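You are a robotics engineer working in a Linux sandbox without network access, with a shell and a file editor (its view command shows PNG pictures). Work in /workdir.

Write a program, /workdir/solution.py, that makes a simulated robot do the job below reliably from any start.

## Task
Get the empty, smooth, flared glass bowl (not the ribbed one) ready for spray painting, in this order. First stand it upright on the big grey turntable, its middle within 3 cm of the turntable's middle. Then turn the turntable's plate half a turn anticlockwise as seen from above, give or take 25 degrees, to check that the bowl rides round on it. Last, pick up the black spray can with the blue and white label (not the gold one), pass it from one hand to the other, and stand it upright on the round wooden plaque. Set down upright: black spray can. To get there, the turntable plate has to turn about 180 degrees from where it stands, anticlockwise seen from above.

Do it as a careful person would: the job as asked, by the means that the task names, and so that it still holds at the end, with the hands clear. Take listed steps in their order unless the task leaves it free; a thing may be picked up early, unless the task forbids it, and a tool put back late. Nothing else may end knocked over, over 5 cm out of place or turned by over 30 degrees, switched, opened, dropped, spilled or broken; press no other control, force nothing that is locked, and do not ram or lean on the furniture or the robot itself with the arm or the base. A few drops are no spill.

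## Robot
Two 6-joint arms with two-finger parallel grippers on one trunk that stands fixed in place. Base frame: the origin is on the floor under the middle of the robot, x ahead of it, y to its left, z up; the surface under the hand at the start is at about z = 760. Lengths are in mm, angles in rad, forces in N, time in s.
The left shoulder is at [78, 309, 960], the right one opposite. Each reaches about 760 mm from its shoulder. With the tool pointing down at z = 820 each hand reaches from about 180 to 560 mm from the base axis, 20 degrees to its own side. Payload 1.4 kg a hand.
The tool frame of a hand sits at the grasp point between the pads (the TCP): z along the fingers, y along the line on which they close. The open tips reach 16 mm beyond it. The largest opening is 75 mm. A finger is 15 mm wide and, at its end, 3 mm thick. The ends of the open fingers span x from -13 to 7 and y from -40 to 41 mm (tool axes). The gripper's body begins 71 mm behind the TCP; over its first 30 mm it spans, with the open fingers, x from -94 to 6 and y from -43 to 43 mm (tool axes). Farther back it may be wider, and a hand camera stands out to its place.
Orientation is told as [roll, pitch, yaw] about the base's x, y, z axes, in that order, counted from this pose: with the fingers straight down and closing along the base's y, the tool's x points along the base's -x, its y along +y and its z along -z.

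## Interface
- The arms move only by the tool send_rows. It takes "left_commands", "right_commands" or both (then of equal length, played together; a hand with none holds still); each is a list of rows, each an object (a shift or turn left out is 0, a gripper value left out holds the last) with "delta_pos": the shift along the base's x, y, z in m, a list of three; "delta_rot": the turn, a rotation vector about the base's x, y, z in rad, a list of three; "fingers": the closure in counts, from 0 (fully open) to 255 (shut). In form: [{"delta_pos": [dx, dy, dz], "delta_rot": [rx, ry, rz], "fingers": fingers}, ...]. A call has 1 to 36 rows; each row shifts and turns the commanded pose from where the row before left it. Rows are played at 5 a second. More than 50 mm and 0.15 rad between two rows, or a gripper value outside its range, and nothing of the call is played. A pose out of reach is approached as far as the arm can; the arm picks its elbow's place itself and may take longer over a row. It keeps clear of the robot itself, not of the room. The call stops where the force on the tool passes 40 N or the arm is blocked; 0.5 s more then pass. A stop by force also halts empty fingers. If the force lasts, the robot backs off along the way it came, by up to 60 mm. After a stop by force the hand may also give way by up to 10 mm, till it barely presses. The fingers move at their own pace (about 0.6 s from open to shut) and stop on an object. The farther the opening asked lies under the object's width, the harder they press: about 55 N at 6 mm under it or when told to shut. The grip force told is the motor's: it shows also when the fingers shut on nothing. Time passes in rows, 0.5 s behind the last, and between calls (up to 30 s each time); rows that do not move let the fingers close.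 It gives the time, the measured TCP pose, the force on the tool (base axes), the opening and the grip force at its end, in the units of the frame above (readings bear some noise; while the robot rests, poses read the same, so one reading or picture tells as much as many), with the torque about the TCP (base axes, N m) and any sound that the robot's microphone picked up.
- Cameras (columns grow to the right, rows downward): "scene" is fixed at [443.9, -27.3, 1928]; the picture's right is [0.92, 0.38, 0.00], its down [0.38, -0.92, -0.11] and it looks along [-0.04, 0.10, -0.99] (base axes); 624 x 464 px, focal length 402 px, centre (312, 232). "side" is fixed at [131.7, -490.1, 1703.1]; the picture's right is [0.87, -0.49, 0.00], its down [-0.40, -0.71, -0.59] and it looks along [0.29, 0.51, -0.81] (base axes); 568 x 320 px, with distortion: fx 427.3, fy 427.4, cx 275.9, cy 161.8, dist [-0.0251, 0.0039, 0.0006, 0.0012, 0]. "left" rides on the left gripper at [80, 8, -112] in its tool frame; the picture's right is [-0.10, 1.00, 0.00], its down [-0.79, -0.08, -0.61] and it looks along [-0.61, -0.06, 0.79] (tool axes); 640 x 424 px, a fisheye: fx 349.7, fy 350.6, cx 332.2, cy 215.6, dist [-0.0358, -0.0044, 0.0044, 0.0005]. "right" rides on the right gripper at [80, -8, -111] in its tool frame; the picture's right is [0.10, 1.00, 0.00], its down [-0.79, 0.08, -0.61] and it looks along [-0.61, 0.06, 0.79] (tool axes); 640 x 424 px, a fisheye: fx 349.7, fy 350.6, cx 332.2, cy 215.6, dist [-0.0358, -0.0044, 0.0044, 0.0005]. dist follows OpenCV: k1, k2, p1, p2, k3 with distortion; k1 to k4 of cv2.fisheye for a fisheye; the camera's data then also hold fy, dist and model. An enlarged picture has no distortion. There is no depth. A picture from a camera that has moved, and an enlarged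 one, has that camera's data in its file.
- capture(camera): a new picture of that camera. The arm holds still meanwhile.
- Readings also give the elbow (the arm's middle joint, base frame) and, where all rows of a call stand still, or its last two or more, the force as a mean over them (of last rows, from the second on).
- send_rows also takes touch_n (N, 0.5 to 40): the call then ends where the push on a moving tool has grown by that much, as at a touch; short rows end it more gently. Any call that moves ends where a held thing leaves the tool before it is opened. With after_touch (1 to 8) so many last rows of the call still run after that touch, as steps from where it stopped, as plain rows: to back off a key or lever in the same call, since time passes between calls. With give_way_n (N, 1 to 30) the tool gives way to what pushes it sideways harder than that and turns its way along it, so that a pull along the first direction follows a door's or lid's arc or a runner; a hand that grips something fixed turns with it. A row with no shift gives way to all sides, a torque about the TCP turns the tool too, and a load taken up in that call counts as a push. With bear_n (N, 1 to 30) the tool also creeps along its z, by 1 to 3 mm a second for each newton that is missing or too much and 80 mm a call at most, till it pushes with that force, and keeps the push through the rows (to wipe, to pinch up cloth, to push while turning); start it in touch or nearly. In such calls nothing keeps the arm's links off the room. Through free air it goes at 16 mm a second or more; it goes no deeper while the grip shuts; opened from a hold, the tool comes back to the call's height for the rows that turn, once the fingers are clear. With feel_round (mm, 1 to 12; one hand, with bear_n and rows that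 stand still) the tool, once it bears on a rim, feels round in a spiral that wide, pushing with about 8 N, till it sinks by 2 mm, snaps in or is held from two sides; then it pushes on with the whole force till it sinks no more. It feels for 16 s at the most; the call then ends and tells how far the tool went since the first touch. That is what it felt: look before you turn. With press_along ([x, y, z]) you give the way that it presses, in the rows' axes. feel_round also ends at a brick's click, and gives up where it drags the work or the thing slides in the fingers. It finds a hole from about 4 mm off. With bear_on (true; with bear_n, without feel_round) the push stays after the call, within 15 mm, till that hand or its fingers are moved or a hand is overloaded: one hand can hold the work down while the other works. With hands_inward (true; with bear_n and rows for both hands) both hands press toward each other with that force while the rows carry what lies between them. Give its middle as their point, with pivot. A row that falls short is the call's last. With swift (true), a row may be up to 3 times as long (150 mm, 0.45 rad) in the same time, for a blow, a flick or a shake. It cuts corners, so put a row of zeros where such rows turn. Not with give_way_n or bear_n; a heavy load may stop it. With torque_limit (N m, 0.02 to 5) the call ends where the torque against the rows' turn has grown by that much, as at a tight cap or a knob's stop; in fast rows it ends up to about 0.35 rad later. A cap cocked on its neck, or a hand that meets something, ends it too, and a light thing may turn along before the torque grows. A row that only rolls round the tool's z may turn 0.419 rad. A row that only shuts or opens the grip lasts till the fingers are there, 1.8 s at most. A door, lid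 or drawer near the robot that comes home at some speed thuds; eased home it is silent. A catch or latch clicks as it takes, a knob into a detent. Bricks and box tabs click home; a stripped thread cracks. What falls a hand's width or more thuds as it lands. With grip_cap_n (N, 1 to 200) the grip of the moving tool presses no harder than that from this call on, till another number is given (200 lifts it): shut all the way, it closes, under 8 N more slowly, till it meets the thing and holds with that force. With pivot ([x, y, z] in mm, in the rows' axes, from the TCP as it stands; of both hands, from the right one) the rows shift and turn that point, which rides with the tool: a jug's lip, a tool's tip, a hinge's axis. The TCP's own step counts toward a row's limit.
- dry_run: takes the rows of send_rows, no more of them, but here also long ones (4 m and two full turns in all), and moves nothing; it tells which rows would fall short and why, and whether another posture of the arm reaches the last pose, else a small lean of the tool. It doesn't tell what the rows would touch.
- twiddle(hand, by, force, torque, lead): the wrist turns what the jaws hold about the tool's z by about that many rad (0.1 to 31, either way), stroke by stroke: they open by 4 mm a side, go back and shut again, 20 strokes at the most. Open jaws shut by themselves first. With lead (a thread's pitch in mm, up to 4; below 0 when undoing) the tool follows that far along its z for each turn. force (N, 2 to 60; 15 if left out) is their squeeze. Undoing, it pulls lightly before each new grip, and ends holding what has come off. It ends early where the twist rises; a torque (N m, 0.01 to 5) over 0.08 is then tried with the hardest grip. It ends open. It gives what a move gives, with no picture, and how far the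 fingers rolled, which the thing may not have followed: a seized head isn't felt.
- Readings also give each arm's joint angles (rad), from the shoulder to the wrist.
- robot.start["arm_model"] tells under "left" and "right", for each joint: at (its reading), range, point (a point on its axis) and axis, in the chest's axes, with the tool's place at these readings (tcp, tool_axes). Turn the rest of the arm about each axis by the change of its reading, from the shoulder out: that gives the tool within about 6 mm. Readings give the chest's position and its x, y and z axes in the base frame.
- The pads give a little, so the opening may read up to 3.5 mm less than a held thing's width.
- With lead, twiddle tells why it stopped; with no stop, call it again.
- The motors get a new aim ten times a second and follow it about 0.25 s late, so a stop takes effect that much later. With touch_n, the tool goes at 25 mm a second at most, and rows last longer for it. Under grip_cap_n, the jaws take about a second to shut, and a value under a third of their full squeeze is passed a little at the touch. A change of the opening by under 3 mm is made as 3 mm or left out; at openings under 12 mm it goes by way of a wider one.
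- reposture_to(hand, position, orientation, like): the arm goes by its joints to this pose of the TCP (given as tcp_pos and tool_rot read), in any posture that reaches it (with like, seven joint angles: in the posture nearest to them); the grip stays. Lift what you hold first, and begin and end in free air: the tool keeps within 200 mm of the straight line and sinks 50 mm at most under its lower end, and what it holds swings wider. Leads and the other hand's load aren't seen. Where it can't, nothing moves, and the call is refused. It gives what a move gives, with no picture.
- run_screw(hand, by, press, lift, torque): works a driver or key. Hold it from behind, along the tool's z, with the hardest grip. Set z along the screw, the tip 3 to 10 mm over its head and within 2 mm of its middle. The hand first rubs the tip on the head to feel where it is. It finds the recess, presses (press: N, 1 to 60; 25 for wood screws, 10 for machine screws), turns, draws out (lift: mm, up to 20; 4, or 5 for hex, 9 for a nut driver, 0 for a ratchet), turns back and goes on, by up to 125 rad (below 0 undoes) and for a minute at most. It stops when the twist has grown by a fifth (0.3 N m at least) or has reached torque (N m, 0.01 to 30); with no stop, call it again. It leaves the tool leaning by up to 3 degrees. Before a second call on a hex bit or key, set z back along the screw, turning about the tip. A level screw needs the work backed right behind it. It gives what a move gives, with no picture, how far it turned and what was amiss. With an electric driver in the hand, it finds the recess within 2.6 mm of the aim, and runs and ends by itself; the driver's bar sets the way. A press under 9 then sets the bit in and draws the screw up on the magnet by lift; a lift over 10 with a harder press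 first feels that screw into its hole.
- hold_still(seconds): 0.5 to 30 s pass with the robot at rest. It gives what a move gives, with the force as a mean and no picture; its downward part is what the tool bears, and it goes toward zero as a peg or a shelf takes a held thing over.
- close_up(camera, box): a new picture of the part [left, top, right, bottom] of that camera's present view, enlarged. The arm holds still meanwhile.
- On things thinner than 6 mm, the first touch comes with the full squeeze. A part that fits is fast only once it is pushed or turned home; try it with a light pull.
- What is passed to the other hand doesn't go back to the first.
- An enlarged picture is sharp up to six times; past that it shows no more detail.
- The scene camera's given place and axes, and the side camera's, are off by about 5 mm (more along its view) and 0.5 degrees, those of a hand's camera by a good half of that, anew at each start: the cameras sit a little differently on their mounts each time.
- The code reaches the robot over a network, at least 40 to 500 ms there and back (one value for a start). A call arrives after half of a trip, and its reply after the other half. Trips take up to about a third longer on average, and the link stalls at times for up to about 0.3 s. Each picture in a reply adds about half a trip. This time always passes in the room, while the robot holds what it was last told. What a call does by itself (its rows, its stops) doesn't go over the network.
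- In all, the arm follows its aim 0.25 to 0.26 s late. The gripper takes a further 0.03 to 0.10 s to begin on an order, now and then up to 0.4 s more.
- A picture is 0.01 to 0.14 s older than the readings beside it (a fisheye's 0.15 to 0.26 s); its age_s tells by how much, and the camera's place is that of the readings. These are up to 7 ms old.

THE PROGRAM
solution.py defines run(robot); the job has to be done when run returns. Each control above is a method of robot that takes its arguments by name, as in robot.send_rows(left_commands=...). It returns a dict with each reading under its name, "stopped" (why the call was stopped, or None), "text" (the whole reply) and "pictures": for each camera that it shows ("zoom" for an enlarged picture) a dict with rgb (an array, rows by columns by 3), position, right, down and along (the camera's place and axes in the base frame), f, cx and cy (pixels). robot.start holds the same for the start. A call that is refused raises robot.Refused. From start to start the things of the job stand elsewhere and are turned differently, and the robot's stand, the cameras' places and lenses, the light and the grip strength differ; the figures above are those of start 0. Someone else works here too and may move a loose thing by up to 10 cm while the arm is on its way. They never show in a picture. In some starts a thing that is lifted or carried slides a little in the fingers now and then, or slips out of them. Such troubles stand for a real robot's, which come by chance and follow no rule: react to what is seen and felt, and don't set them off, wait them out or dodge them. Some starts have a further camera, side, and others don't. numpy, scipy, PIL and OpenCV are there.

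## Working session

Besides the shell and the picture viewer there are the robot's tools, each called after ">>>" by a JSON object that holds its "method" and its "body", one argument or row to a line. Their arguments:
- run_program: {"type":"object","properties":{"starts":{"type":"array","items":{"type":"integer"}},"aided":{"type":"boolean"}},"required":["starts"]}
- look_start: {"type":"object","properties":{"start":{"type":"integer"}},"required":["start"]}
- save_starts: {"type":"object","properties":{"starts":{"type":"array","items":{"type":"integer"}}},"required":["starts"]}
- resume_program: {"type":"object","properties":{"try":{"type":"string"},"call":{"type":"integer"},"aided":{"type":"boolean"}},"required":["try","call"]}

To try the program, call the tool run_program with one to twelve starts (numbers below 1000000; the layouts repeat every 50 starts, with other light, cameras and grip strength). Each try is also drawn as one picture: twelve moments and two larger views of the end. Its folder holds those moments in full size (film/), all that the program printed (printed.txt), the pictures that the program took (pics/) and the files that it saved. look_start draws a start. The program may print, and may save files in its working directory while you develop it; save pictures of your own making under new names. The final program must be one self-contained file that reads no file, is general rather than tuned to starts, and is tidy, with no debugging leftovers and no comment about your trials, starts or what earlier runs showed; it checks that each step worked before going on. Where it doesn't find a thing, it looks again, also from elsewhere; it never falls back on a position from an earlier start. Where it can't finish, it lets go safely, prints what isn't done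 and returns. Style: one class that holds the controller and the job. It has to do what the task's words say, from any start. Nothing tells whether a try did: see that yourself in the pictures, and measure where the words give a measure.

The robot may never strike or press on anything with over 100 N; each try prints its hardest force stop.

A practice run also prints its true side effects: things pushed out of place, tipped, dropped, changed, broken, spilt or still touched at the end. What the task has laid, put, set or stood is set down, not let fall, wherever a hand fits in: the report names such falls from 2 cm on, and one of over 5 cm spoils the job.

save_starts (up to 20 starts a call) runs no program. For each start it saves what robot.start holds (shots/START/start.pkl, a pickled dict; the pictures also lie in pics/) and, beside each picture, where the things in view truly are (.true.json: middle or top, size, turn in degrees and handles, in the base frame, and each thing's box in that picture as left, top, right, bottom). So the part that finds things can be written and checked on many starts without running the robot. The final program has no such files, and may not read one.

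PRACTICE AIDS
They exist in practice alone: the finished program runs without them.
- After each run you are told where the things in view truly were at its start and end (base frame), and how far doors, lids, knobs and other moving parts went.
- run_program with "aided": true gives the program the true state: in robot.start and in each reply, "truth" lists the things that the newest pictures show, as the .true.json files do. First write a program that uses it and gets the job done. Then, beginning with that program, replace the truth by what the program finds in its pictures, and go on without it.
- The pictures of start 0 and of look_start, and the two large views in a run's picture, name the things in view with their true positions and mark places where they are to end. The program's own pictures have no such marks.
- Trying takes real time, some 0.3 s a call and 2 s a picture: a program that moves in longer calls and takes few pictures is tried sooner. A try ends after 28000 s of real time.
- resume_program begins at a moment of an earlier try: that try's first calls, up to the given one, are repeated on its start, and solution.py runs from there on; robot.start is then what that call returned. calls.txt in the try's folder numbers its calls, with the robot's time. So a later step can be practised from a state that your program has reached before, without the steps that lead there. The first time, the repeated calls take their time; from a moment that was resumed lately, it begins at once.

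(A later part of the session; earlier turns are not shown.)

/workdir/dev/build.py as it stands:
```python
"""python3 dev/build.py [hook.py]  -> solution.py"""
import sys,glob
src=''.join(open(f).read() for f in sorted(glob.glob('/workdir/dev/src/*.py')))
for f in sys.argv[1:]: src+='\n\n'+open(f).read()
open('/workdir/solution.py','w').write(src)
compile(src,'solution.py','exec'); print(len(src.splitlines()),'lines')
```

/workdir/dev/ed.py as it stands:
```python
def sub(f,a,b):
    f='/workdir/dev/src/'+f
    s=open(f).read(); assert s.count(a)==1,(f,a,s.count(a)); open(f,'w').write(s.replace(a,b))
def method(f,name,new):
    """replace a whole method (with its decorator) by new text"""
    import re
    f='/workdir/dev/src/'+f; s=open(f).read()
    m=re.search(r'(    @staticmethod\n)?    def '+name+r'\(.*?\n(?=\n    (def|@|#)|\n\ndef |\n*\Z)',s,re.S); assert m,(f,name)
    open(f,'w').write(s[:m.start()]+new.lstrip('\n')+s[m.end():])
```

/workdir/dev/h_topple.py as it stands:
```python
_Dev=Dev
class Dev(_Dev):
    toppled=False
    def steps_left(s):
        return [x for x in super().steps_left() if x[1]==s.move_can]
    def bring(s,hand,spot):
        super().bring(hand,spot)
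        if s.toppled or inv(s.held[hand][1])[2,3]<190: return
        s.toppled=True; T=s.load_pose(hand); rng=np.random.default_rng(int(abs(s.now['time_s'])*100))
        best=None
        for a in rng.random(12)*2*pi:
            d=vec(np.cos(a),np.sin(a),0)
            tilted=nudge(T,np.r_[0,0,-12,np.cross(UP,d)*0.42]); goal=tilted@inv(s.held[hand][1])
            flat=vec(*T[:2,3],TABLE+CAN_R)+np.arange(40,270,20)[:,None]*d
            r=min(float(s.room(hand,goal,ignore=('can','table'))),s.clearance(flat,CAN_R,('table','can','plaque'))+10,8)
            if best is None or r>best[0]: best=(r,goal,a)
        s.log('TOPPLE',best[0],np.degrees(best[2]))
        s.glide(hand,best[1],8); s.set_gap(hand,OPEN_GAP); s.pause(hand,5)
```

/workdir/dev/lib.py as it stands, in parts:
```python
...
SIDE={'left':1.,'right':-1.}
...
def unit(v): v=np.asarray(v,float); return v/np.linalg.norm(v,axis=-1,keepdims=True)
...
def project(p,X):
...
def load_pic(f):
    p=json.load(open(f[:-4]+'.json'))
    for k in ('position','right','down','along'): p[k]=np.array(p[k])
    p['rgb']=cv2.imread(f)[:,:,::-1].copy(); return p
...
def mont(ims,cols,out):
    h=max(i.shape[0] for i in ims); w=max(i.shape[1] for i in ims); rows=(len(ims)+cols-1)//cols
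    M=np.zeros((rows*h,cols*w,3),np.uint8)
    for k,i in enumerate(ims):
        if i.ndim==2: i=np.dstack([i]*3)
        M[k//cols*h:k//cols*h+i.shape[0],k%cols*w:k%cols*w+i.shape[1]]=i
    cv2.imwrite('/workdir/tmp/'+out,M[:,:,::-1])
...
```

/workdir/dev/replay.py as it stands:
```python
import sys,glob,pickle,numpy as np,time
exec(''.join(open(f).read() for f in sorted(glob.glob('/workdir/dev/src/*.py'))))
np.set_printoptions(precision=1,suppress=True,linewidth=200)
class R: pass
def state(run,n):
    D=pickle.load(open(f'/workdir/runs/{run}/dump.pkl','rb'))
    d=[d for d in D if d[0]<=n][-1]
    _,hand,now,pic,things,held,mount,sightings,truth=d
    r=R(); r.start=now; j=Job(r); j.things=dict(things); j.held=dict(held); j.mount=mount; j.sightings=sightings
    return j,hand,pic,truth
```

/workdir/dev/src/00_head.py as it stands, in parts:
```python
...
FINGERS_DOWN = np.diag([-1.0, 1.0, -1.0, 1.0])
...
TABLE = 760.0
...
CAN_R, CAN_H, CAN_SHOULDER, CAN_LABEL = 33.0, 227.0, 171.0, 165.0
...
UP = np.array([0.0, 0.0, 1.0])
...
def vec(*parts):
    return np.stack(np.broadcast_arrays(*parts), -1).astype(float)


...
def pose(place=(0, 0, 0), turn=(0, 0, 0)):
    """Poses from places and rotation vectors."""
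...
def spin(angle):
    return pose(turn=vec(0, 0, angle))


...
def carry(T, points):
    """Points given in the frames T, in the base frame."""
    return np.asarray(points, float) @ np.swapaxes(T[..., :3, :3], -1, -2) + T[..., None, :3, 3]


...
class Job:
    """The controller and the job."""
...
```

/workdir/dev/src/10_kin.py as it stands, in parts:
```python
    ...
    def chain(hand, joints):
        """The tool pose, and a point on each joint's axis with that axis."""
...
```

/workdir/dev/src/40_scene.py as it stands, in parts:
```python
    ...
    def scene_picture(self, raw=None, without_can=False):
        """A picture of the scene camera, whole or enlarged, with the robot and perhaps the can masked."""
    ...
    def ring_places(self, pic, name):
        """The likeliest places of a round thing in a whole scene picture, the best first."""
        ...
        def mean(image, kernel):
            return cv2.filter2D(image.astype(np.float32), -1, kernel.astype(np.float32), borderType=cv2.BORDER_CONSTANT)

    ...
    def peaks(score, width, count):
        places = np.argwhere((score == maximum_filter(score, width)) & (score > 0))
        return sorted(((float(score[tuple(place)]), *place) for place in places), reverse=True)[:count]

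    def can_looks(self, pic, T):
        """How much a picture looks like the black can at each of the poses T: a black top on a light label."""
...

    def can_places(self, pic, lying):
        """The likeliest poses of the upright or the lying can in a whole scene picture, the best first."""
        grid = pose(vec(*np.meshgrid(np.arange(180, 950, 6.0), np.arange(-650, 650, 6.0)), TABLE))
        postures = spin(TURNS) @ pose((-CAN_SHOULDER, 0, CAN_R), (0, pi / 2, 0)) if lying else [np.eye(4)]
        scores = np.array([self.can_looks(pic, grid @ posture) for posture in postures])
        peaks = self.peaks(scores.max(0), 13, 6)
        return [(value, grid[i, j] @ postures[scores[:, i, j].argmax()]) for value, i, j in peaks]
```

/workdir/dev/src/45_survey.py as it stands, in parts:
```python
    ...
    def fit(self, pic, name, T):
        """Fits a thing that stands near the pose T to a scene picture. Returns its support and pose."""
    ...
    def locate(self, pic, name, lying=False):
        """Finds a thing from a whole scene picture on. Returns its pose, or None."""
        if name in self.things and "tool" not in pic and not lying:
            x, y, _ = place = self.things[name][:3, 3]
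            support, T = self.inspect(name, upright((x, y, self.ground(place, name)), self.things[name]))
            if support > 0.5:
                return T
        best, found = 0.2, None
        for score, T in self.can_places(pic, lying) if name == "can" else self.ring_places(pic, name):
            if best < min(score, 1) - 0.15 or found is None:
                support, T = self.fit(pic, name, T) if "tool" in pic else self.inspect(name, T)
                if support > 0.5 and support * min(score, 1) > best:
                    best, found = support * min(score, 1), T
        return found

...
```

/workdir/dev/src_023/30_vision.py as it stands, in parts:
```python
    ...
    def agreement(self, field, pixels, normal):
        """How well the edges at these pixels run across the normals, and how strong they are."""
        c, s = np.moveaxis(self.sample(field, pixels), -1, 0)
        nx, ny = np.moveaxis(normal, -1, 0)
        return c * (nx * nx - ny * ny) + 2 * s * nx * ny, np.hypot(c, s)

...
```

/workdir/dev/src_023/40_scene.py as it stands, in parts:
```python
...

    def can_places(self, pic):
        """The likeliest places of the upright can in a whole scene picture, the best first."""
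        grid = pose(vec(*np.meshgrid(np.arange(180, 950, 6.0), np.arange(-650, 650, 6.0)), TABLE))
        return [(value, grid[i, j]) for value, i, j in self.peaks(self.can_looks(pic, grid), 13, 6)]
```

>>> {"method": "run_program", "body": {
  "starts": [100,101,103,105],
  "aided": true
}}

```text
start 100: the program ran to its end; ended at 672 s after 215 calls; force stops 0; side effects: black paint tipped; picture: runs/024_start100/film.png
truly, at the start (base frame, mm): flared bowl middle [665.0, 94.0, 807.0], turned 68.0 degrees; turntable top [678.0, -192.0, 786.0], turned -90.0 degrees; turntable plate middle [678.0, -192.0, 782.0], turned to 0.0 degrees (shut 0.0, open 360.0); black spray paint can middle [328.0, 215.0, 873.0], turned -43.0 degrees; round wooden plaque middle [455.0, -229.0, 766.0], turned 119.0 degrees; black can trigger middle [306.0, 236.0, 960.0], turned to -0.0 degrees (shut 0.0, open 17.0)
truly, at the end (base frame, mm): flared bowl middle [665.0, 94.0, 807.0], turned 68.0 degrees; turntable top [678.0, -192.0, 786.0], turned -90.0 degrees; turntable plate middle [678.0, -192.0, 782.0], turned to 0.0 degrees (shut 0.0, open 360.0); black spray paint can middle [391.0, 186.0, 793.0], turned -31.0 degrees; round wooden plaque middle [455.0, -229.0, 766.0], turned 119.0 degrees
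truly, parts that move: turntable plate turns from 0 (shut) to 360 (open) degrees: 0 at the start, 0 to 0 on the way, 0 at the end; black can trigger turns from 0 (shut) to 17 (open) degrees: -0 at the start, -0 to -0 on the way, -0 at the end; outlet switch turns from -14 (shut) to 14 (open) degrees: 14 at the start, 14 to 14 on the way, 14 at the end; loaded glue stick slides from 0 (shut) to 100 (open) mm: 30 at the start, 30 to 30 on the way, 30 at the end; wire stand turns from 0 (shut) to 60 (open) degrees: -0 at the start, -0 to -0 on the way, -0 at the end; glue gun trigger turns from 0 (shut) to 18 (open) degrees: -0 at the start, -0 to -0 on the way, -0 at the end
Setback: the can has slipped out of the left hand.
Setback: the can is nowhere to be seen.
Setback: the can is nowhere to be seen.
Setback: the can is nowhere to be seen.
Setback: the can is nowhere to be seen.
Not done: the can is not passed over and stood on the plaque.

start 101: the program ran to its end; ended at 313 s after 200 calls; force stops 0; side effects: none; picture: runs/024_start101/film.png
truly, at the start (base frame, mm): flared bowl middle [670.0, 80.0, 807.0], turned -98.0 degrees; turntable top [678.0, -192.0, 786.0], turned -90.0 degrees; turntable plate middle [678.0, -192.0, 782.0], turned to 0.0 degrees (shut 0.0, open 360.0); black spray paint can middle [367.0, 219.0, 873.0], turned 99.0 degrees; round wooden plaque middle [482.0, -140.0, 766.0], turned -123.0 degrees; black can trigger middle [372.0, 189.0, 960.0], turned to -0.0 degrees (shut 0.0, open 17.0)
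truly, at the end (base frame, mm): flared bowl middle [670.0, 80.0, 807.0], turned -98.0 degrees; turntable top [678.0, -192.0, 786.0], turned -91.0 degrees; turntable plate middle [678.0, -192.0, 782.0], turned to -0.9 degrees (shut 0.0, open 360.0); black spray paint can middle [481.0, -139.0, 885.0], turned -105.0 degrees; round wooden plaque middle [482.0, -136.0, 766.0], turned -123.0 degrees
truly, parts that move: turntable plate turns from 0 (shut) to 360 (open) degrees: 0 at the start, -0.9 to 0 on the way, -0.9 at the end; black can trigger turns from 0 (shut) to 17 (open) degrees: -0 at the start, -0 to -0 on the way, -0 at the end; outlet switch turns from -14 (shut) to 14 (open) degrees: 14 at the start, 14 to 14 on the way, 14 at the end; wire stand turns from 0 (shut) to 60 (open) degrees: -0 at the start, -0 to -0 on the way, -0 at the end; loaded glue stick slides from 0 (shut) to 100 (open) mm: 30 at the start, 30 to 30 on the way, 30 at the end; glue gun trigger turns from 0 (shut) to 18 (open) degrees: -0 at the start, -0 to -0 on the way, -0 at the end
Setback: the can has slipped out of the right hand.
Done.

start 103: the program ran to its end; ended at 652 s after 215 calls; force stops 0; side effects: black paint tipped; black paint was dropped, not set down; picture: runs/024_start103/film.png
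truly, at the start (base frame, mm): flared bowl middle [577.0, 38.0, 807.0], turned -113.0 degrees; turntable top [578.0, -242.0, 786.0], turned -90.0 degrees; turntable plate middle [578.0, -242.0, 782.0], turned to 0.0 degrees (shut 0.0, open 360.0); black spray paint can middle [367.0, 41.0, 873.0], turned -95.0 degrees; round wooden plaque middle [295.0, -181.0, 766.0], turned -33.0 degrees; black can trigger middle [370.0, 72.0, 960.0], turned to -0.0 degrees (shut 0.0, open 17.0); ribbed bowl middle [588.0, 302.0, 804.0], turned -90.0 degrees; bag of wooden balls middle [596.0, 322.0, 776.0], its own corners [[530.0, 280.0, 774.0], [593.0, 245.0, 770.0], [657.0, 353.0, 802.0], [593.0, 389.0, 805.0]], 86% lying open
truly, at the end (base frame, mm): flared bowl middle [577.0, 38.0, 807.0], turned -113.0 degrees; turntable top [578.0, -242.0, 786.0], turned -90.0 degrees; turntable plate middle [578.0, -242.0, 782.0], turned to 0.0 degrees (shut 0.0, open 360.0); black spray paint can middle [491.0, 62.0, 793.0], turned -19.0 degrees; round wooden plaque middle [295.0, -181.0, 766.0], turned -33.0 degrees
truly, parts that move: turntable plate turns from 0 (shut) to 360 (open) degrees: 0 at the start, 0 to 0 on the way, 0 at the end; black can trigger turns from 0 (shut) to 17 (open) degrees: -0 at the start, -0 to -0 on the way, -0 at the end; outlet switch turns from -14 (shut) to 14 (open) degrees: 14 at the start, 14 to 14 on the way, 14 at the end; wire stand turns from 0 (shut) to 60 (open) degrees: -0 at the start, -0 to -0 on the way, -0 at the end; glue gun trigger turns from 0 (shut) to 18 (open) degrees: -0 at the start, -0 to -0 on the way, -0 at the end; loaded glue stick slides from 0 (shut) to 100 (open) mm: 30 at the start, 30 to 30 on the way, 30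 at the end
Setback: the can has slipped out of the left hand.
Setback: the can is nowhere to be seen.
Setback: the can is nowhere to be seen.
Setback: the can is nowhere to be seen.
Setback: the can is nowhere to be seen.
Not done: the can is not passed over and stood on the plaque.

start 105: the program ran to its end; ended at 720 s after 220 calls; force stops 0; side effects: black paint tipped; black paint on the floor; picture: runs/024_start105/film.png
truly, at the start (base frame, mm): flared bowl middle [726.0, -56.0, 807.0], turned 149.0 degrees; turntable top [556.0, -191.0, 786.0], turned -135.0 degrees; turntable plate middle [556.0, -191.0, 782.0], turned to 0.0 degrees (shut 0.0, open 360.0); black spray paint can middle [551.0, 271.0, 873.0], turned 36.0 degrees; round wooden plaque middle [343.0, -47.0, 766.0], turned 117.0 degrees; sanding block middle [255.0, -375.0, 775.0], turned -60.0 degrees; black can trigger middle [526.0, 253.0, 960.0], turned to -0.0 degrees (shut 0.0, open 17.0); outlet switch middle [397.0, -412.0, 798.0], turned to 14.0 degrees (shut -14.0, open 14.0); art brush middle [233.0, -445.0, 764.0], turned -47.0 degrees; glue gun plug middle [453.0, -467.0, 801.0], turned -135.0 degrees; art brush middle [209.0, -470.0, 764.0], turned -43.0 degrees
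truly, at the end (base frame, mm): flared bowl middle [726.0, -56.0, 807.0], turned 149.0 degrees; turntable top [556.0, -191.0, 786.0], turned -135.0 degrees; turntable plate middle [556.0, -191.0, 782.0], turned to 0.0 degrees (shut 0.0, open 360.0); black spray paint can middle [226.0, 291.0, 33.0], turned 29.0 degrees; round wooden plaque middle [345.0, -54.0, 766.0], turned 117.0 degrees; brush pot middle [226.0, -594.0, 809.0], turned -135.0 degrees; art brush middle [209.0, -470.0, 764.0], turned -43.0 degrees; art brush middle [233.0, -445.0, 764.0], turned -47.0 degrees; desk fan vanes middle [466.0, -685.0, 1025.0], turned to 0.0 degrees (shut 0.0, open 180.0); sanding block middle [255.0, -375.0, 775.0], turned -60.0 degrees; outlet switch middle [397.0, -412.0, 798.0], turned to 14.0 degrees (shut -14.0, open 14.0); lid middle [149.0, -926.0, 979.0], turned -125.0 degrees; glue gun plug middle [453.0, -467.0, 801.0], turned -135.0 degrees; desk fan middle [459.0, -726.0, 959.0], turned 170.0 degrees; wood stain tin middle [149.0, -926.0, 918.0], turned -125.0 degrees
truly, parts that move: turntable plate turns from 0 (shut) to 360 (open) degrees: 0 at the start, 0 to 0 on the way, 0 at the end; black can trigger turns from 0 (shut) to 17 (open) degrees: -0 at the start, -0 to -0 on the way, -0 at the end; outlet switch turns from -14 (shut) to 14 (open) degrees: 14 at the start, 14 to 14 on the way, 14 at the end; desk fan vanes turns from 0 (shut) to 180 (open) degrees: 0 at the start, 0 to 0 on the way, 0 at the end; loaded glue stick slides from 0 (shut) to 100 (open) mm: 30 at the start, 30 to 30 on the way, 30 at the end; wire stand turns from 0 (shut) to 60 (open) degrees: -0 at the start, -0 to -0 on the way, -0 at the end; glue gun trigger turns from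 0 (shut) to 18 (open) degrees: -0 at the start, -0 to -0 on the way, -0 at the end; desk fan speed dial turns from 0 (shut) to 120 (open) degrees: 0 at the start, 0 to 0 on the way, 0 at the end
Setback: the can has slipped out of the left hand.
Setback: the can is nowhere to be seen.
Setback: the can is nowhere to be seen.
Setback: the can is nowhere to be seen.
Setback: the can is nowhere to be seen.
Not done: the can is not passed over and stood on the plaque.
```

```bash
cd /workdir/runs && for r in 100 101 103; do echo == $r; grep -v '   [lr] ' 024_start$r/log.txt | awk '/TOPPLE/{f=1} f{print; n++} n>26{exit}' | cut -c1-170; done; for r in 100 101 103; do ls 024_start$r/pics | grep scene.png | tr '\n' ' '; echo; done
```

```text
== 100
#44 t96 TOPPLE 8 47.74371423990852
#46 t103 SAY Setback: the can has slipped out of the left hand.
#49 t114 SURVEY
#51 t114 INSPECT plate sup 0.92 at [ 679.9 -191.9  786. ] | vs true [1.9 0.1 0. ] tilt 0.0/None z0
#52 t114 INSPECT can sup 0.07 at [335.4  88.  760. ] | vs true [-55.6 -98.   80.5] tilt 0.0/90 z746.0 dyaw 21
#53 t114 INSPECT can sup 0.25 at [668.9 301.4 760. ] | vs true [277.9 115.4  80.5] tilt 0.0/90 z746.0 dyaw -177
#54 t114 INSPECT can sup 0.23 at [468.2 234.3 760. ] | vs true [77.2 48.3 80.5] tilt 0.0/90 z746.0 dyaw 93
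#55 t114 INSPECT can sup 0.15 at [302.8 106.8 760. ] | vs true [-88.2 -79.2  80.5] tilt 0.0/90 z746.0 dyaw 119
#56 t114 INSPECT can sup 0.15 at [289.9 -50.8 760. ] | vs true [-101.1 -236.8   80.5] tilt 0.0/90 z746.0 dyaw 10
#57 t114 INSPECT can sup 0.04 at [ 753.  -315.6  760. ] | vs true [ 362.  -501.6   80.5] tilt 0.0/90 z746.0 dyaw 30
#58 t114 INSPECT can sup 0.09 at [ 635.6 -447.4  760. ] | vs true [ 244.6 -633.5   80.5] tilt 0.0/90 z746.0 dyaw 113
#59 t114 INSPECT can sup 0.20 at [291.  372.2 793. ] | vs true [-10. 117.   0.] tilt 90.0/90 z746.0 dyaw -97
#60 t114 INSPECT can sup 0.43 at [512.4 430.  793. ] | vs true [223.7 194.9  -0. ] tilt 90.0/90 z746.0 dyaw 95
#61 t114 INSPECT can sup 0.18 at [623.  158.1 793. ] | vs true [263.1  81.3  -0. ] tilt 90.0/90 z746.0 dyaw -165
#62 t114 INSPECT can sup 0.29 at [466.8 -87.2 793. ] | vs true [ -37.6 -268.4    0. ] tilt 90.0/90 z746.0 dyaw 119
#63 t114 INSPECT can sup 0.27 at [245.3 338.8 793. ] | vs true [-145.9   39.3    0. ] tilt 90.0/90 z746.0 dyaw -149
#64 t114 INSPECT can sup 0.18 at [466.   95.5 793. ] | vs true [-37.2 -73.5  -0. ] tilt 90.0/90 z746.0 dyaw -48
#92 t251 SAY Setback: the can is nowhere to be seen.
#92 t251 SURVEY
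#94 t251 INSPECT plate sup 0.93 at [ 679.9 -191.9  786. ] | vs true [1.9 0.1 0. ] tilt 0.0/None z0
#95 t251 INSPECT can sup 0.06 at [335.2  87.9 760. ] | vs true [-55.8 -98.1  80.5] tilt 0.0/90 z746.0 dyaw 21
#96 t251 INSPECT can sup 0.28 at [668.7 301.2 760. ] | vs true [277.7 115.2  80.5] tilt 0.0/90 z746.0 dyaw -178
#97 t251 INSPECT can sup 0.22 at [463.6 240.8 760. ] | vs true [72.6 54.8 80.5] tilt 0.0/90 z746.0 dyaw -4
#98 t251 INSPECT can sup 0.15 at [303.  125.1 760. ] | vs true [-88.  -60.9  80.5] tilt 0.0/90 z746.0 dyaw -148
#99 t251 INSPECT can sup 0.16 at [289.7 -51.  760. ] | vs true [-101.3 -237.    80.5] tilt 0.0/90 z746.0 dyaw 15
#100 t251 INSPECT can sup 0.04 at [ 753.  -315.5  760. ] | vs true [ 362.  -501.5   80.5] tilt 0.0/90 z746.0 dyaw 30
#101 t251 INSPECT can sup 0.07 at [ 635.2 -449.6  760. ] | vs true [ 244.2 -635.6   80.5] tilt 0.0/90 z746.0 dyaw 32
== 101
#83 t149 TOPPLE 8 250.1406207909449
#85 t156 SAY Setback: the can has slipped out of the right hand.
#88 t167 SURVEY
#90 t167 INSPECT plate sup 0.91 at [ 689.9 -199.6  786. ] | vs true [11.9 -7.6 -0. ] tilt 0.0/None z0
#91 t167 INSPECT can sup 0.02 at [ 519.4 -126.1  772. ] | vs true [  3.4 202.9  93.5] tilt 0.0/90 z747.0 dyaw -178
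#92 t167 INSPECT can sup 0.24 at [641.8 328.1 760. ] | vs true [125.8 657.1  81.5] tilt 0.0/90 z747.0 dyaw 158
#93 t167 INSPECT can sup 0.10 at [ 506.4 -290.9  760. ] | vs true [-9.6 38.1 81.5] tilt 0.0/90 z747.0 dyaw 6
#94 t167 INSPECT can sup 0.11 at [255.8 226.3 760. ] | vs true [-260.2  555.3   81.5] tilt 0.0/90 z747.0 dyaw 164
#95 t167 INSPECT can sup 0.10 at [287.1  66.5 760. ] | vs true [-228.9  395.5   81.5] tilt 0.0/90 z747.0 dyaw -178
#96 t167 INSPECT can sup 0.05 at [ 755.2 -307.2  760. ] | vs true [239.2  21.8  81.5] tilt 0.0/90 z747.0 dyaw 96
#97 t167 INSPECT can sup 0.03 at [278.3 156.2 760. ] | vs true [-237.7  485.2   81.5] tilt 0.0/90 z747.0 dyaw 79
#98 t167 INSPECT can sup 0.87 at [ 541.7 -222.3  793. ] | vs true [10.9 -5.8  1. ] tilt 90.0/90 z747.0 dyaw -0
#99 t167 INSPECT plaque sup 0.96 at [ 492.3 -141.1  760. ] | vs true [10.3 -5.1  0. ] tilt 0.0/0 z760.0
#100 t167 INSPECT bowl sup 0.76 at [680.7  75.3 760. ] | vs true [10.7 -4.7  0. ] tilt 0.0/0 z760.0
#101 t167 TURN -0.9 true -0.9 left 3
#101 t167 MOVE_CAN
#101 t167 TAKE right can [  6.1   3.5 125. ]z[ 8.1  4.7 -3.4]
#104 t186 SIGHT right can sup 0.84 change [8.2 3.3 5.6] [0.9 0.2 0.3] err [11.4 -4.4  1.8] [2.2 0.5 1.4] | vs true [10.9 -5.8  1. ] tilt 90.0/90 z747.0 dyaw -0
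#109 t191 SIGHT right can sup 0.81 change [-0.4  0.6 -1.4] [ 0.3  0.3 -0.1] err [11.5 -4.1  0.9] [2.4 0.7 1.4] | vs true [10.9 -5.8  1. ] tilt 90.0/90 z747.0 dyaw -0
#113 t195 SIGHT right can sup 0.71 change [ 0.2 -0.2 -0.2] [ 0.3  0.6 -0.1] err [11.8 -4.4  0.6] [2.7 1.4 1.3] | vs true [10.9 -5.8  1. ] tilt 90.0/90 z747.0 dyaw -0
#114 t197 LIFT right
#117 t202 BRING right [480.  -5. 760.]z[ 0.  0. 10.]
#120 t207 LOAD right can sup 0.63 change [ 1.1  1.7 -4.3] [-0.7 -2.6 -0.2] | vs true [10.3 -3.5  1.4] tilt 75.5/77 z825.0 dyaw 13
#123 t211 LOAD right can sup 0.64 change [-0.3 -0.5  0.3] [-0.1 -0.6  0.5] | vs true [ 8.6 -5.8  1.7] tilt 63.1/65 z860.0 dyaw 13
#126 t214 LOAD right can sup 0.67 change [-0.9  1.3  1.1] [0.7 0.2 0.1] | vs true [ 8.6 -4.6  1.6] tilt 51.9/53 z818.0 dyaw 10
#129 t218 LOAD right can sup 0.66 change [ 1.5 -1.3 -1.3] [-0.7 -0.1 -0.7] | vs true [ 8.  -4.1  2.1] tilt 38.1/39 z792.0 dyaw 6
#132 t222 LOAD right can sup 0.60 change [ 3.4 -1.8 -2.4] [-1.3 -0.1 -2.8] | vs true [ 9.1 -4.3  2. ] tilt 25.5/28 z778.0 dyaw 2
== 103
#44 t88 TOPPLE 8 63.877741946342525
#46 t94 SAY Setback: the can has slipped out of the left hand.
#49 t106 SURVEY
#51 t106 INSPECT plate sup 0.87 at [ 562.6 -256.3  786. ] | vs true [-15.4 -14.3  -0. ] tilt 0.0/None z0
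#52 t106 INSPECT can sup 0.00 at [385.5 -74.7 760. ] | vs true [-105.5 -136.7   80.5] tilt 0.0/90 z746.0 dyaw 154
#53 t106 INSPECT can sup 0.27 at [508.1 141.9 760. ] | vs true [17.1 79.9 80.5] tilt 0.0/90 z746.0 dyaw 140
#54 t106 INSPECT can sup 0.16 at [ 603.4 -639.   760. ] | vs true [ 112.4 -701.    80.5] tilt 0.0/90 z746.0 dyaw -144
#55 t106 INSPECT can sup 0.11 at [ 642.  -402.2  760. ] | vs true [ 151.  -464.2   80.5] tilt 0.0/90 z746.0 dyaw 108
#56 t106 INSPECT can sup 0.05 at [227.3 180.  760. ] | vs true [-263.7  118.    80.5] tilt 0.0/90 z746.0 dyaw -71
#57 t106 INSPECT can sup 0.00 at [227.8  10.7 760. ] | vs true [-263.2  -51.3   80.5] tilt 0.0/90 z746.0 dyaw 180
#58 t106 INSPECT can sup 0.13 at [199.3  51.4 760. ] | vs true [-291.8  -10.6   80.5] tilt 0.0/90 z746.0 dyaw 19
#59 t106 INSPECT can sup 0.18 at [341.3 228.4 793. ] | vs true [-53.7 105.8  -0. ] tilt 90.0/90 z746.0 dyaw -36
#60 t106 INSPECT can sup 0.28 at [ 719.6 -332.3  793. ] | vs true [ 225.8 -507.8   -0. ] tilt 90.0/90 z746.0 dyaw 18
#61 t106 INSPECT can sup 0.17 at [ 643.8 -315.3  819. ] | vs true [ 158.9 -490.6   26. ] tilt 90.0/90 z746.0 dyaw -158
#62 t106 INSPECT can sup 0.11 at [351.6  70.7 793. ] | vs true [-251.8   24.4   -0. ] tilt 90.0/90 z746.0 dyaw 101
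#63 t106 INSPECT can sup 0.17 at [351.9  45.7 793. ] | vs true [-252.5  -22.6    0. ] tilt 90.0/90 z746.0 dyaw 112
#64 t106 INSPECT can sup 0.20 at [350.7 217.  793. ] | vs true [-246.9  115.9   -0. ] tilt 90.0/90 z746.0 dyaw 129
#90 t238 SAY Setback: the can is nowhere to be seen.
#90 t238 SURVEY
#92 t238 INSPECT plate sup 0.86 at [ 562.6 -256.3  786. ] | vs true [-15.4 -14.3  -0. ] tilt 0.0/None z0
#93 t238 INSPECT can sup 0.00 at [390.5 -78.6 760. ] | vs true [-100.5 -140.6   80.5] tilt 0.0/90 z746.0 dyaw 128
#94 t238 INSPECT can sup 0.28 at [507.4 142.  760. ] | vs true [16.4 80.  80.5] tilt 0.0/90 z746.0 dyaw 141
#95 t238 INSPECT can sup 0.18 at [ 605.8 -637.1  760. ] | vs true [ 114.8 -699.1   80.5] tilt 0.0/90 z746.0 dyaw -153
#96 t238 INSPECT can sup 0.13 at [ 655.7 -416.1  760. ] | vs true [ 164.7 -478.1   80.5] tilt 0.0/90 z746.0 dyaw 20
#97 t238 INSPECT can sup 0.04 at [227.4 179.9 760. ] | vs true [-263.6  117.9   80.5] tilt 0.0/90 z746.0 dyaw -71
#98 t238 INSPECT can sup 0.00 at [227.7  10.5 760. ] | vs true [-263.3  -51.5   80.5] tilt 0.0/90 z746.0 dyaw -174
#99 t238 INSPECT can sup 0.22 at [225.8  99.9 760. ] | vs true [-265.2   37.9   80.5] tilt 0.0/90 z746.0 dyaw -72
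000_scene.png 007_scene.png 065_scene.png 118_scene.png 165_scene.png 211_scene.png 
000_scene.png 007_scene.png 095_scene.png 108_scene.png 176_scene.png 199_scene.png 210_scene.png 223_scene.png 
000_scene.png 007_scene.png 065_scene.png 116_scene.png 165_scene.png 209_scene.png 
```

```bash
cd /workdir/dev && cat > t43.py <<'E'
from replay import *
import lib
cases=[('023_start104',208),('024_start100',65),('024_start101',108),('024_start103',65)]
ims=[]
for run,n in cases:
    p=lib.load_pic(f'/workdir/runs/{run}/pics/{n:03d}_scene.png'); c=cv2.GaussianBlur(p['rgb'].astype(np.float32),(0,0),1)
    cy=(c[...,1]+c[...,2]-2*c[...,0])/(c.sum(-1)+60); light=c.mean(-1)>0.9*np.percentile(c.mean(-1),70); cy-=np.median(cy[light])
    ims+=[p['rgb'],np.clip(cy/0.08*255,0,255).astype(np.uint8)]
lib.mont(ims[::2]+ims[1::2],4,'m.png')
E
python3 t43.py
```

```text
(no output)
```

View /workdir/tmp/m.png

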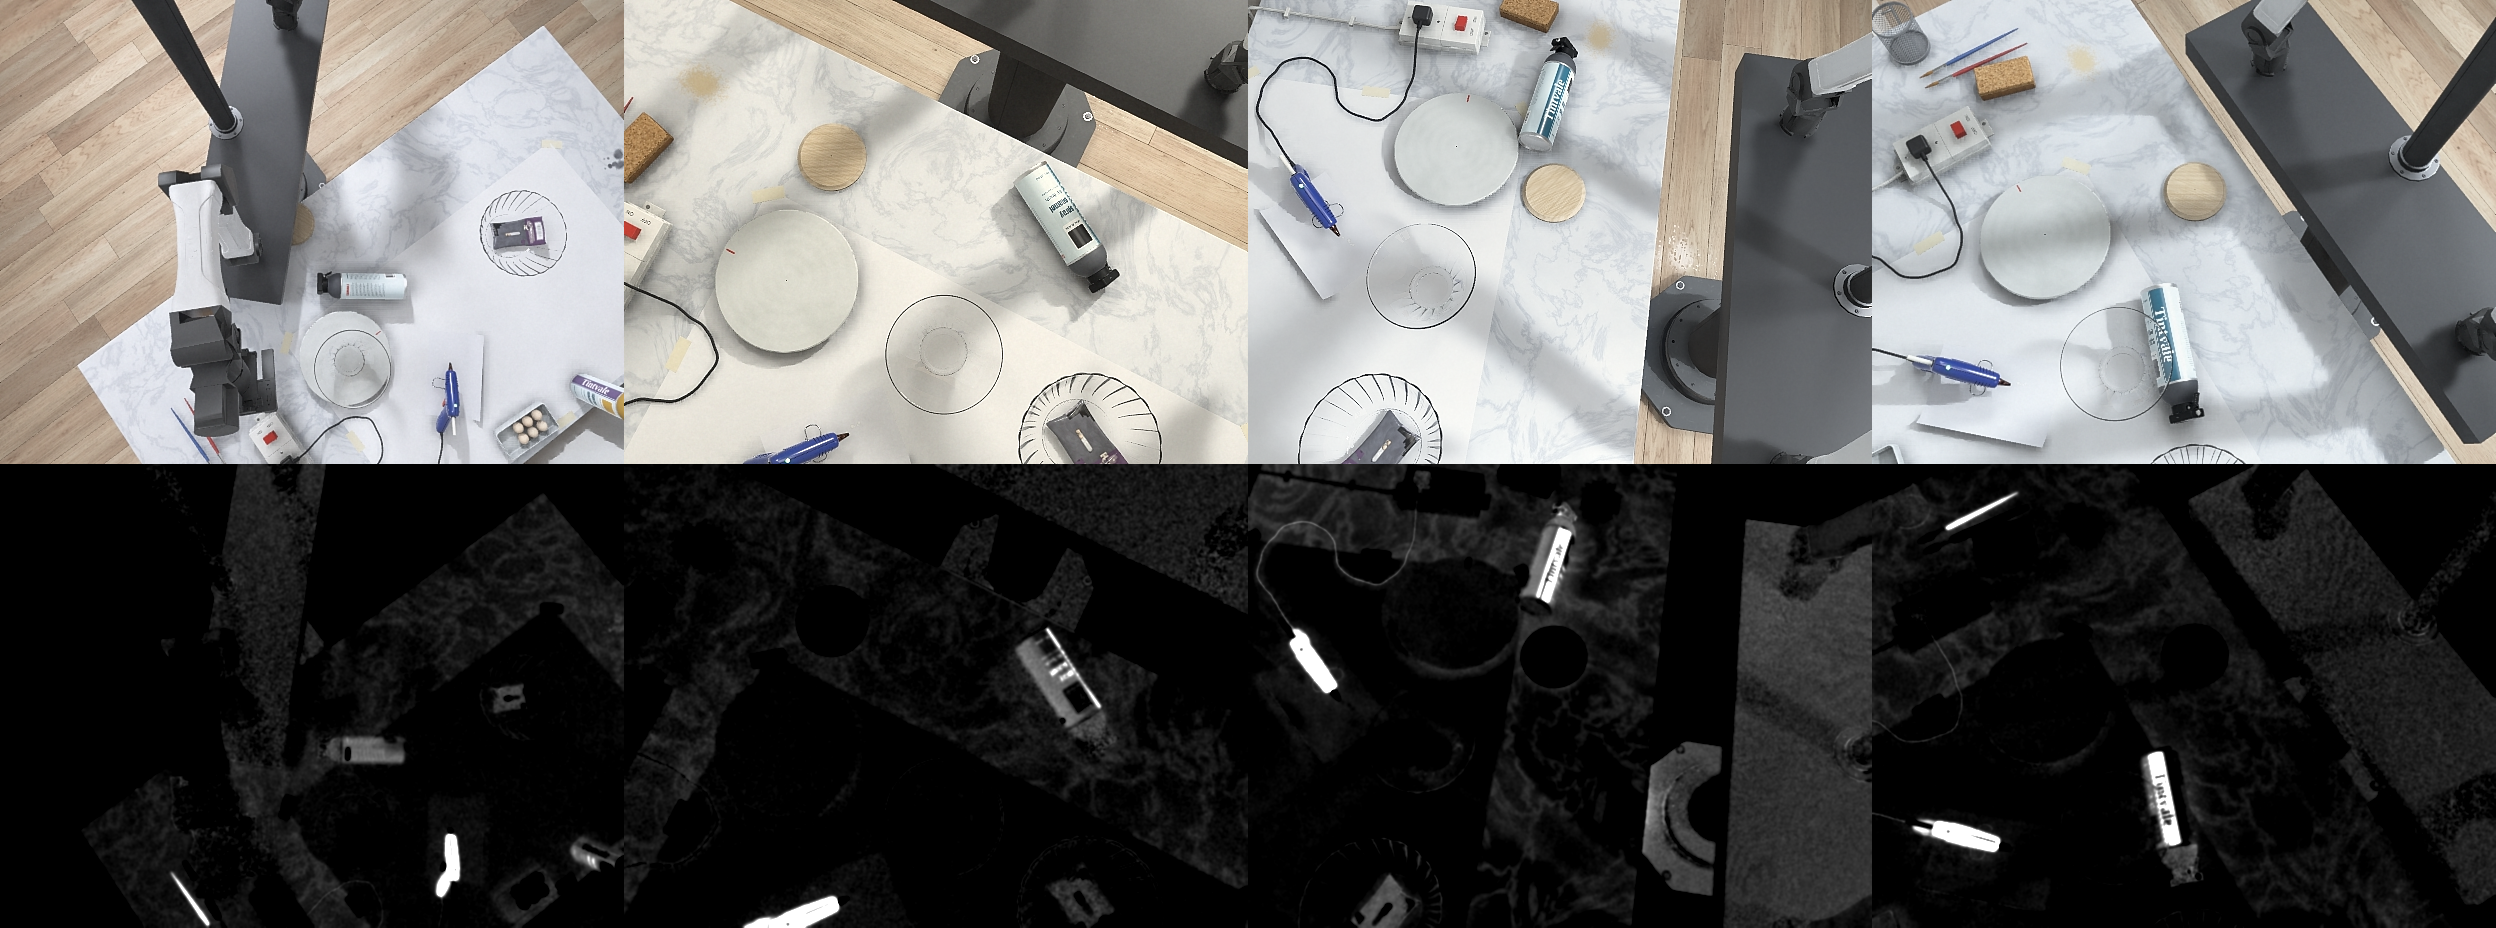

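```bash
cd /workdir/dev && python3 - <<'E'
from ed import *
method('40_scene.py','can_places','''
    def can_places(self, pic):
        """The likeliest places of the upright can in a whole scene picture, the best first."""
        grid = pose(vec(*np.meshgrid(np.arange(180, 950, 6.0), np.arange(-650, 650, 6.0)), TABLE))
        return [(value, grid[i, j]) for value, i, j in self.peaks(self.can_looks(pic, grid), 13, 6)]

    def lying_can_places(self, pic):
        """The likeliest poses of a can that has fallen over, by its looks and its long straight sides."""
        grid = pose(vec(*np.meshgrid(np.arange(120, 850, 8.0), np.arange(-650, 650, 8.0)), TABLE + CAN_R))
        postures = spin(np.arange(48) * pi / 24) @ pose((-CAN_SHOULDER, 0, 0), (0, pi / 2, 0))
        sides = vec(0, [[-CAN_R], [CAN_R]], np.arange(10, CAN_SHOULDER, 20)).reshape(-1, 3)
        field, scores = 7 * cv2.GaussianBlur(pic["edges"], (0, 0), 2.5), []
        for posture in postures:
            pixels = self.project(pic, carry(grid @ posture, sides))
            normal = unit(pixels[..., 1:2, :] - pixels[..., :1, :])[..., ::-1] * [1, -1]
            straight = self.agreement(field, pixels, normal)[0].mean(-1)
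            scores.append(self.can_looks(pic, grid @ posture) * np.clip(straight, 0, None))
        best = np.argmax(scores, 0)
        return [(value, grid[i, j] @ postures[best[i, j]]) for value, i, j in self.peaks(np.max(scores, 0), 5, 4)]
''')
sub('45_survey.py','''        for score, T in self.can_places(pic, lying) if name == "can" else self.ring_places(pic, name):
''','''        can_places = self.lying_can_places if lying else self.can_places
        for score, T in can_places(pic) if name == "can" else self.ring_places(pic, name):
''')
E
cat > t44.py <<'E'
from replay import *
import lib,sys,re,os
cases=[('023_start104',208,215),('024_start100',65,92),('024_start101',108,104),('024_start103',65,90)]
for run,n,c in cases:
    j,hand,_,truth=state(run,c); j.held={h:None for h in SIDE}; j.sightings={h:[] for h in SIDE}
    for h in SIDE:
        P=Job.chain(h,[1.25*SIDE[h],-0.35,1.65,1.25,0,0])[0]
        j.now[h+'_tcp_pos']=P[:3,3]; j.now[h+'_tool_rot']=Rotation.from_matrix((P@FINGERS_DOWN)[:3,:3]).as_euler('xyz')
    pic=j.scene_picture(lib.load_pic(f'/workdir/runs/{run}/pics/{n:03d}_scene.png'))
    t0=time.time(); C=j.lying_can_places(pic); print(run,truth['black spray paint can']['centre'],f'{time.time()-t0:.1f}s')
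    for v,T in C:
        s,F=j.fit(pic,'can',T); print(f'  {v:.2f} looks {j.can_looks(pic,T):.2f}',carry(T,[113*UP])[0],f'-> {s:.2f} looks {j.can_looks(pic,F):.2f}',carry(F,[113*UP])[0])
E
python3 t44.py
```

```text
023_start104 [358.0, -359.0, 793.0] 3.0s
  0.79 looks 0.88 [257. -33. 793.] -> 0.54 looks 0.61 [252.2 -39.8 793. ]
  0.78 looks 0.88 [ 369.5 -354.4  793. ] -> 0.82 looks 0.82 [ 361.8 -358.7  793. ]
  0.43 looks 0.85 [ 265. -458.  793.] -> 0.18 looks 0.87 [ 265.7 -454.8  793. ]
  0.26 looks 0.65 [ 246.  -181.3  793. ] -> 0.26 looks 0.58 [ 242.1 -178.4  793. ]
024_start100 [391.0, 186.0, 793.0] 2.9s
  1.20 looks 0.86 [395.  187.8 793. ] -> 0.85 looks 0.81 [392.9 189.2 793. ]
  0.81 looks 0.82 [ 248. -156.  793.] -> 0.30 looks 0.40 [ 242.6 -171.5  793. ]
  0.79 looks 0.82 [248. 216. 793.] -> 0.37 looks 0.40 [242.7 225.2 793. ]
  0.68 looks 0.82 [ 248. -132.  793.] -> 0.35 looks 0.66 [ 248.1 -143.8  793. ]
024_start101 [516.0, -329.0, 792.0] 3.1s
  1.04 looks 0.90 [ 527.6 -344.5  793. ] -> 0.70 looks 0.89 [ 526.9 -336.6  793. ]
  0.66 looks 0.75 [239.6 -59.5 793. ] -> 0.25 looks 0.40 [242.  -47.8 793. ]
  0.50 looks 0.66 [256.4 -27.5 793. ] -> 0.39 looks 0.65 [260.5 -24.6 793. ]
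  0.50 looks 0.63 [208. -60. 793.] -> 0.45 looks 0.62 [207.  -49.2 793. ]
024_start103 [491.0, 62.0, 793.0] 3.3s
  0.85 looks 1.00 [481.8  48.4 793. ] -> 0.77 looks 0.94 [478.8  51.2 793. ]
  0.31 looks 0.78 [593.5 149.6 793. ] -> 0.20 looks 0.65 [592.9 148.4 793. ]
  0.29 looks 0.44 [437.8 203.  793. ] -> 0.22 looks 0.43 [439.4 204.3 793. ]
  0.26 looks 0.35 [ 127.6 -531.5  793. ] -> 0.12 looks 0.13 [ 126.4 -524.4  793. ]
```

```bash
cd /workdir/dev && sed -i "s/+10,8)$/+10,8,(flat[:,0].min()-300)\/5)/" h_topple.py && grep -n "r=min" h_topple.py && python3 build.py hook.py h_topple.py
```

```text
15:            r=min(float(s.room(hand,goal,ignore=('can','table'))),s.clearance(flat,CAN_R,('table','can','plaque'))+10,8,(flat[:,0].min()-300)/5)
1620 lines
```

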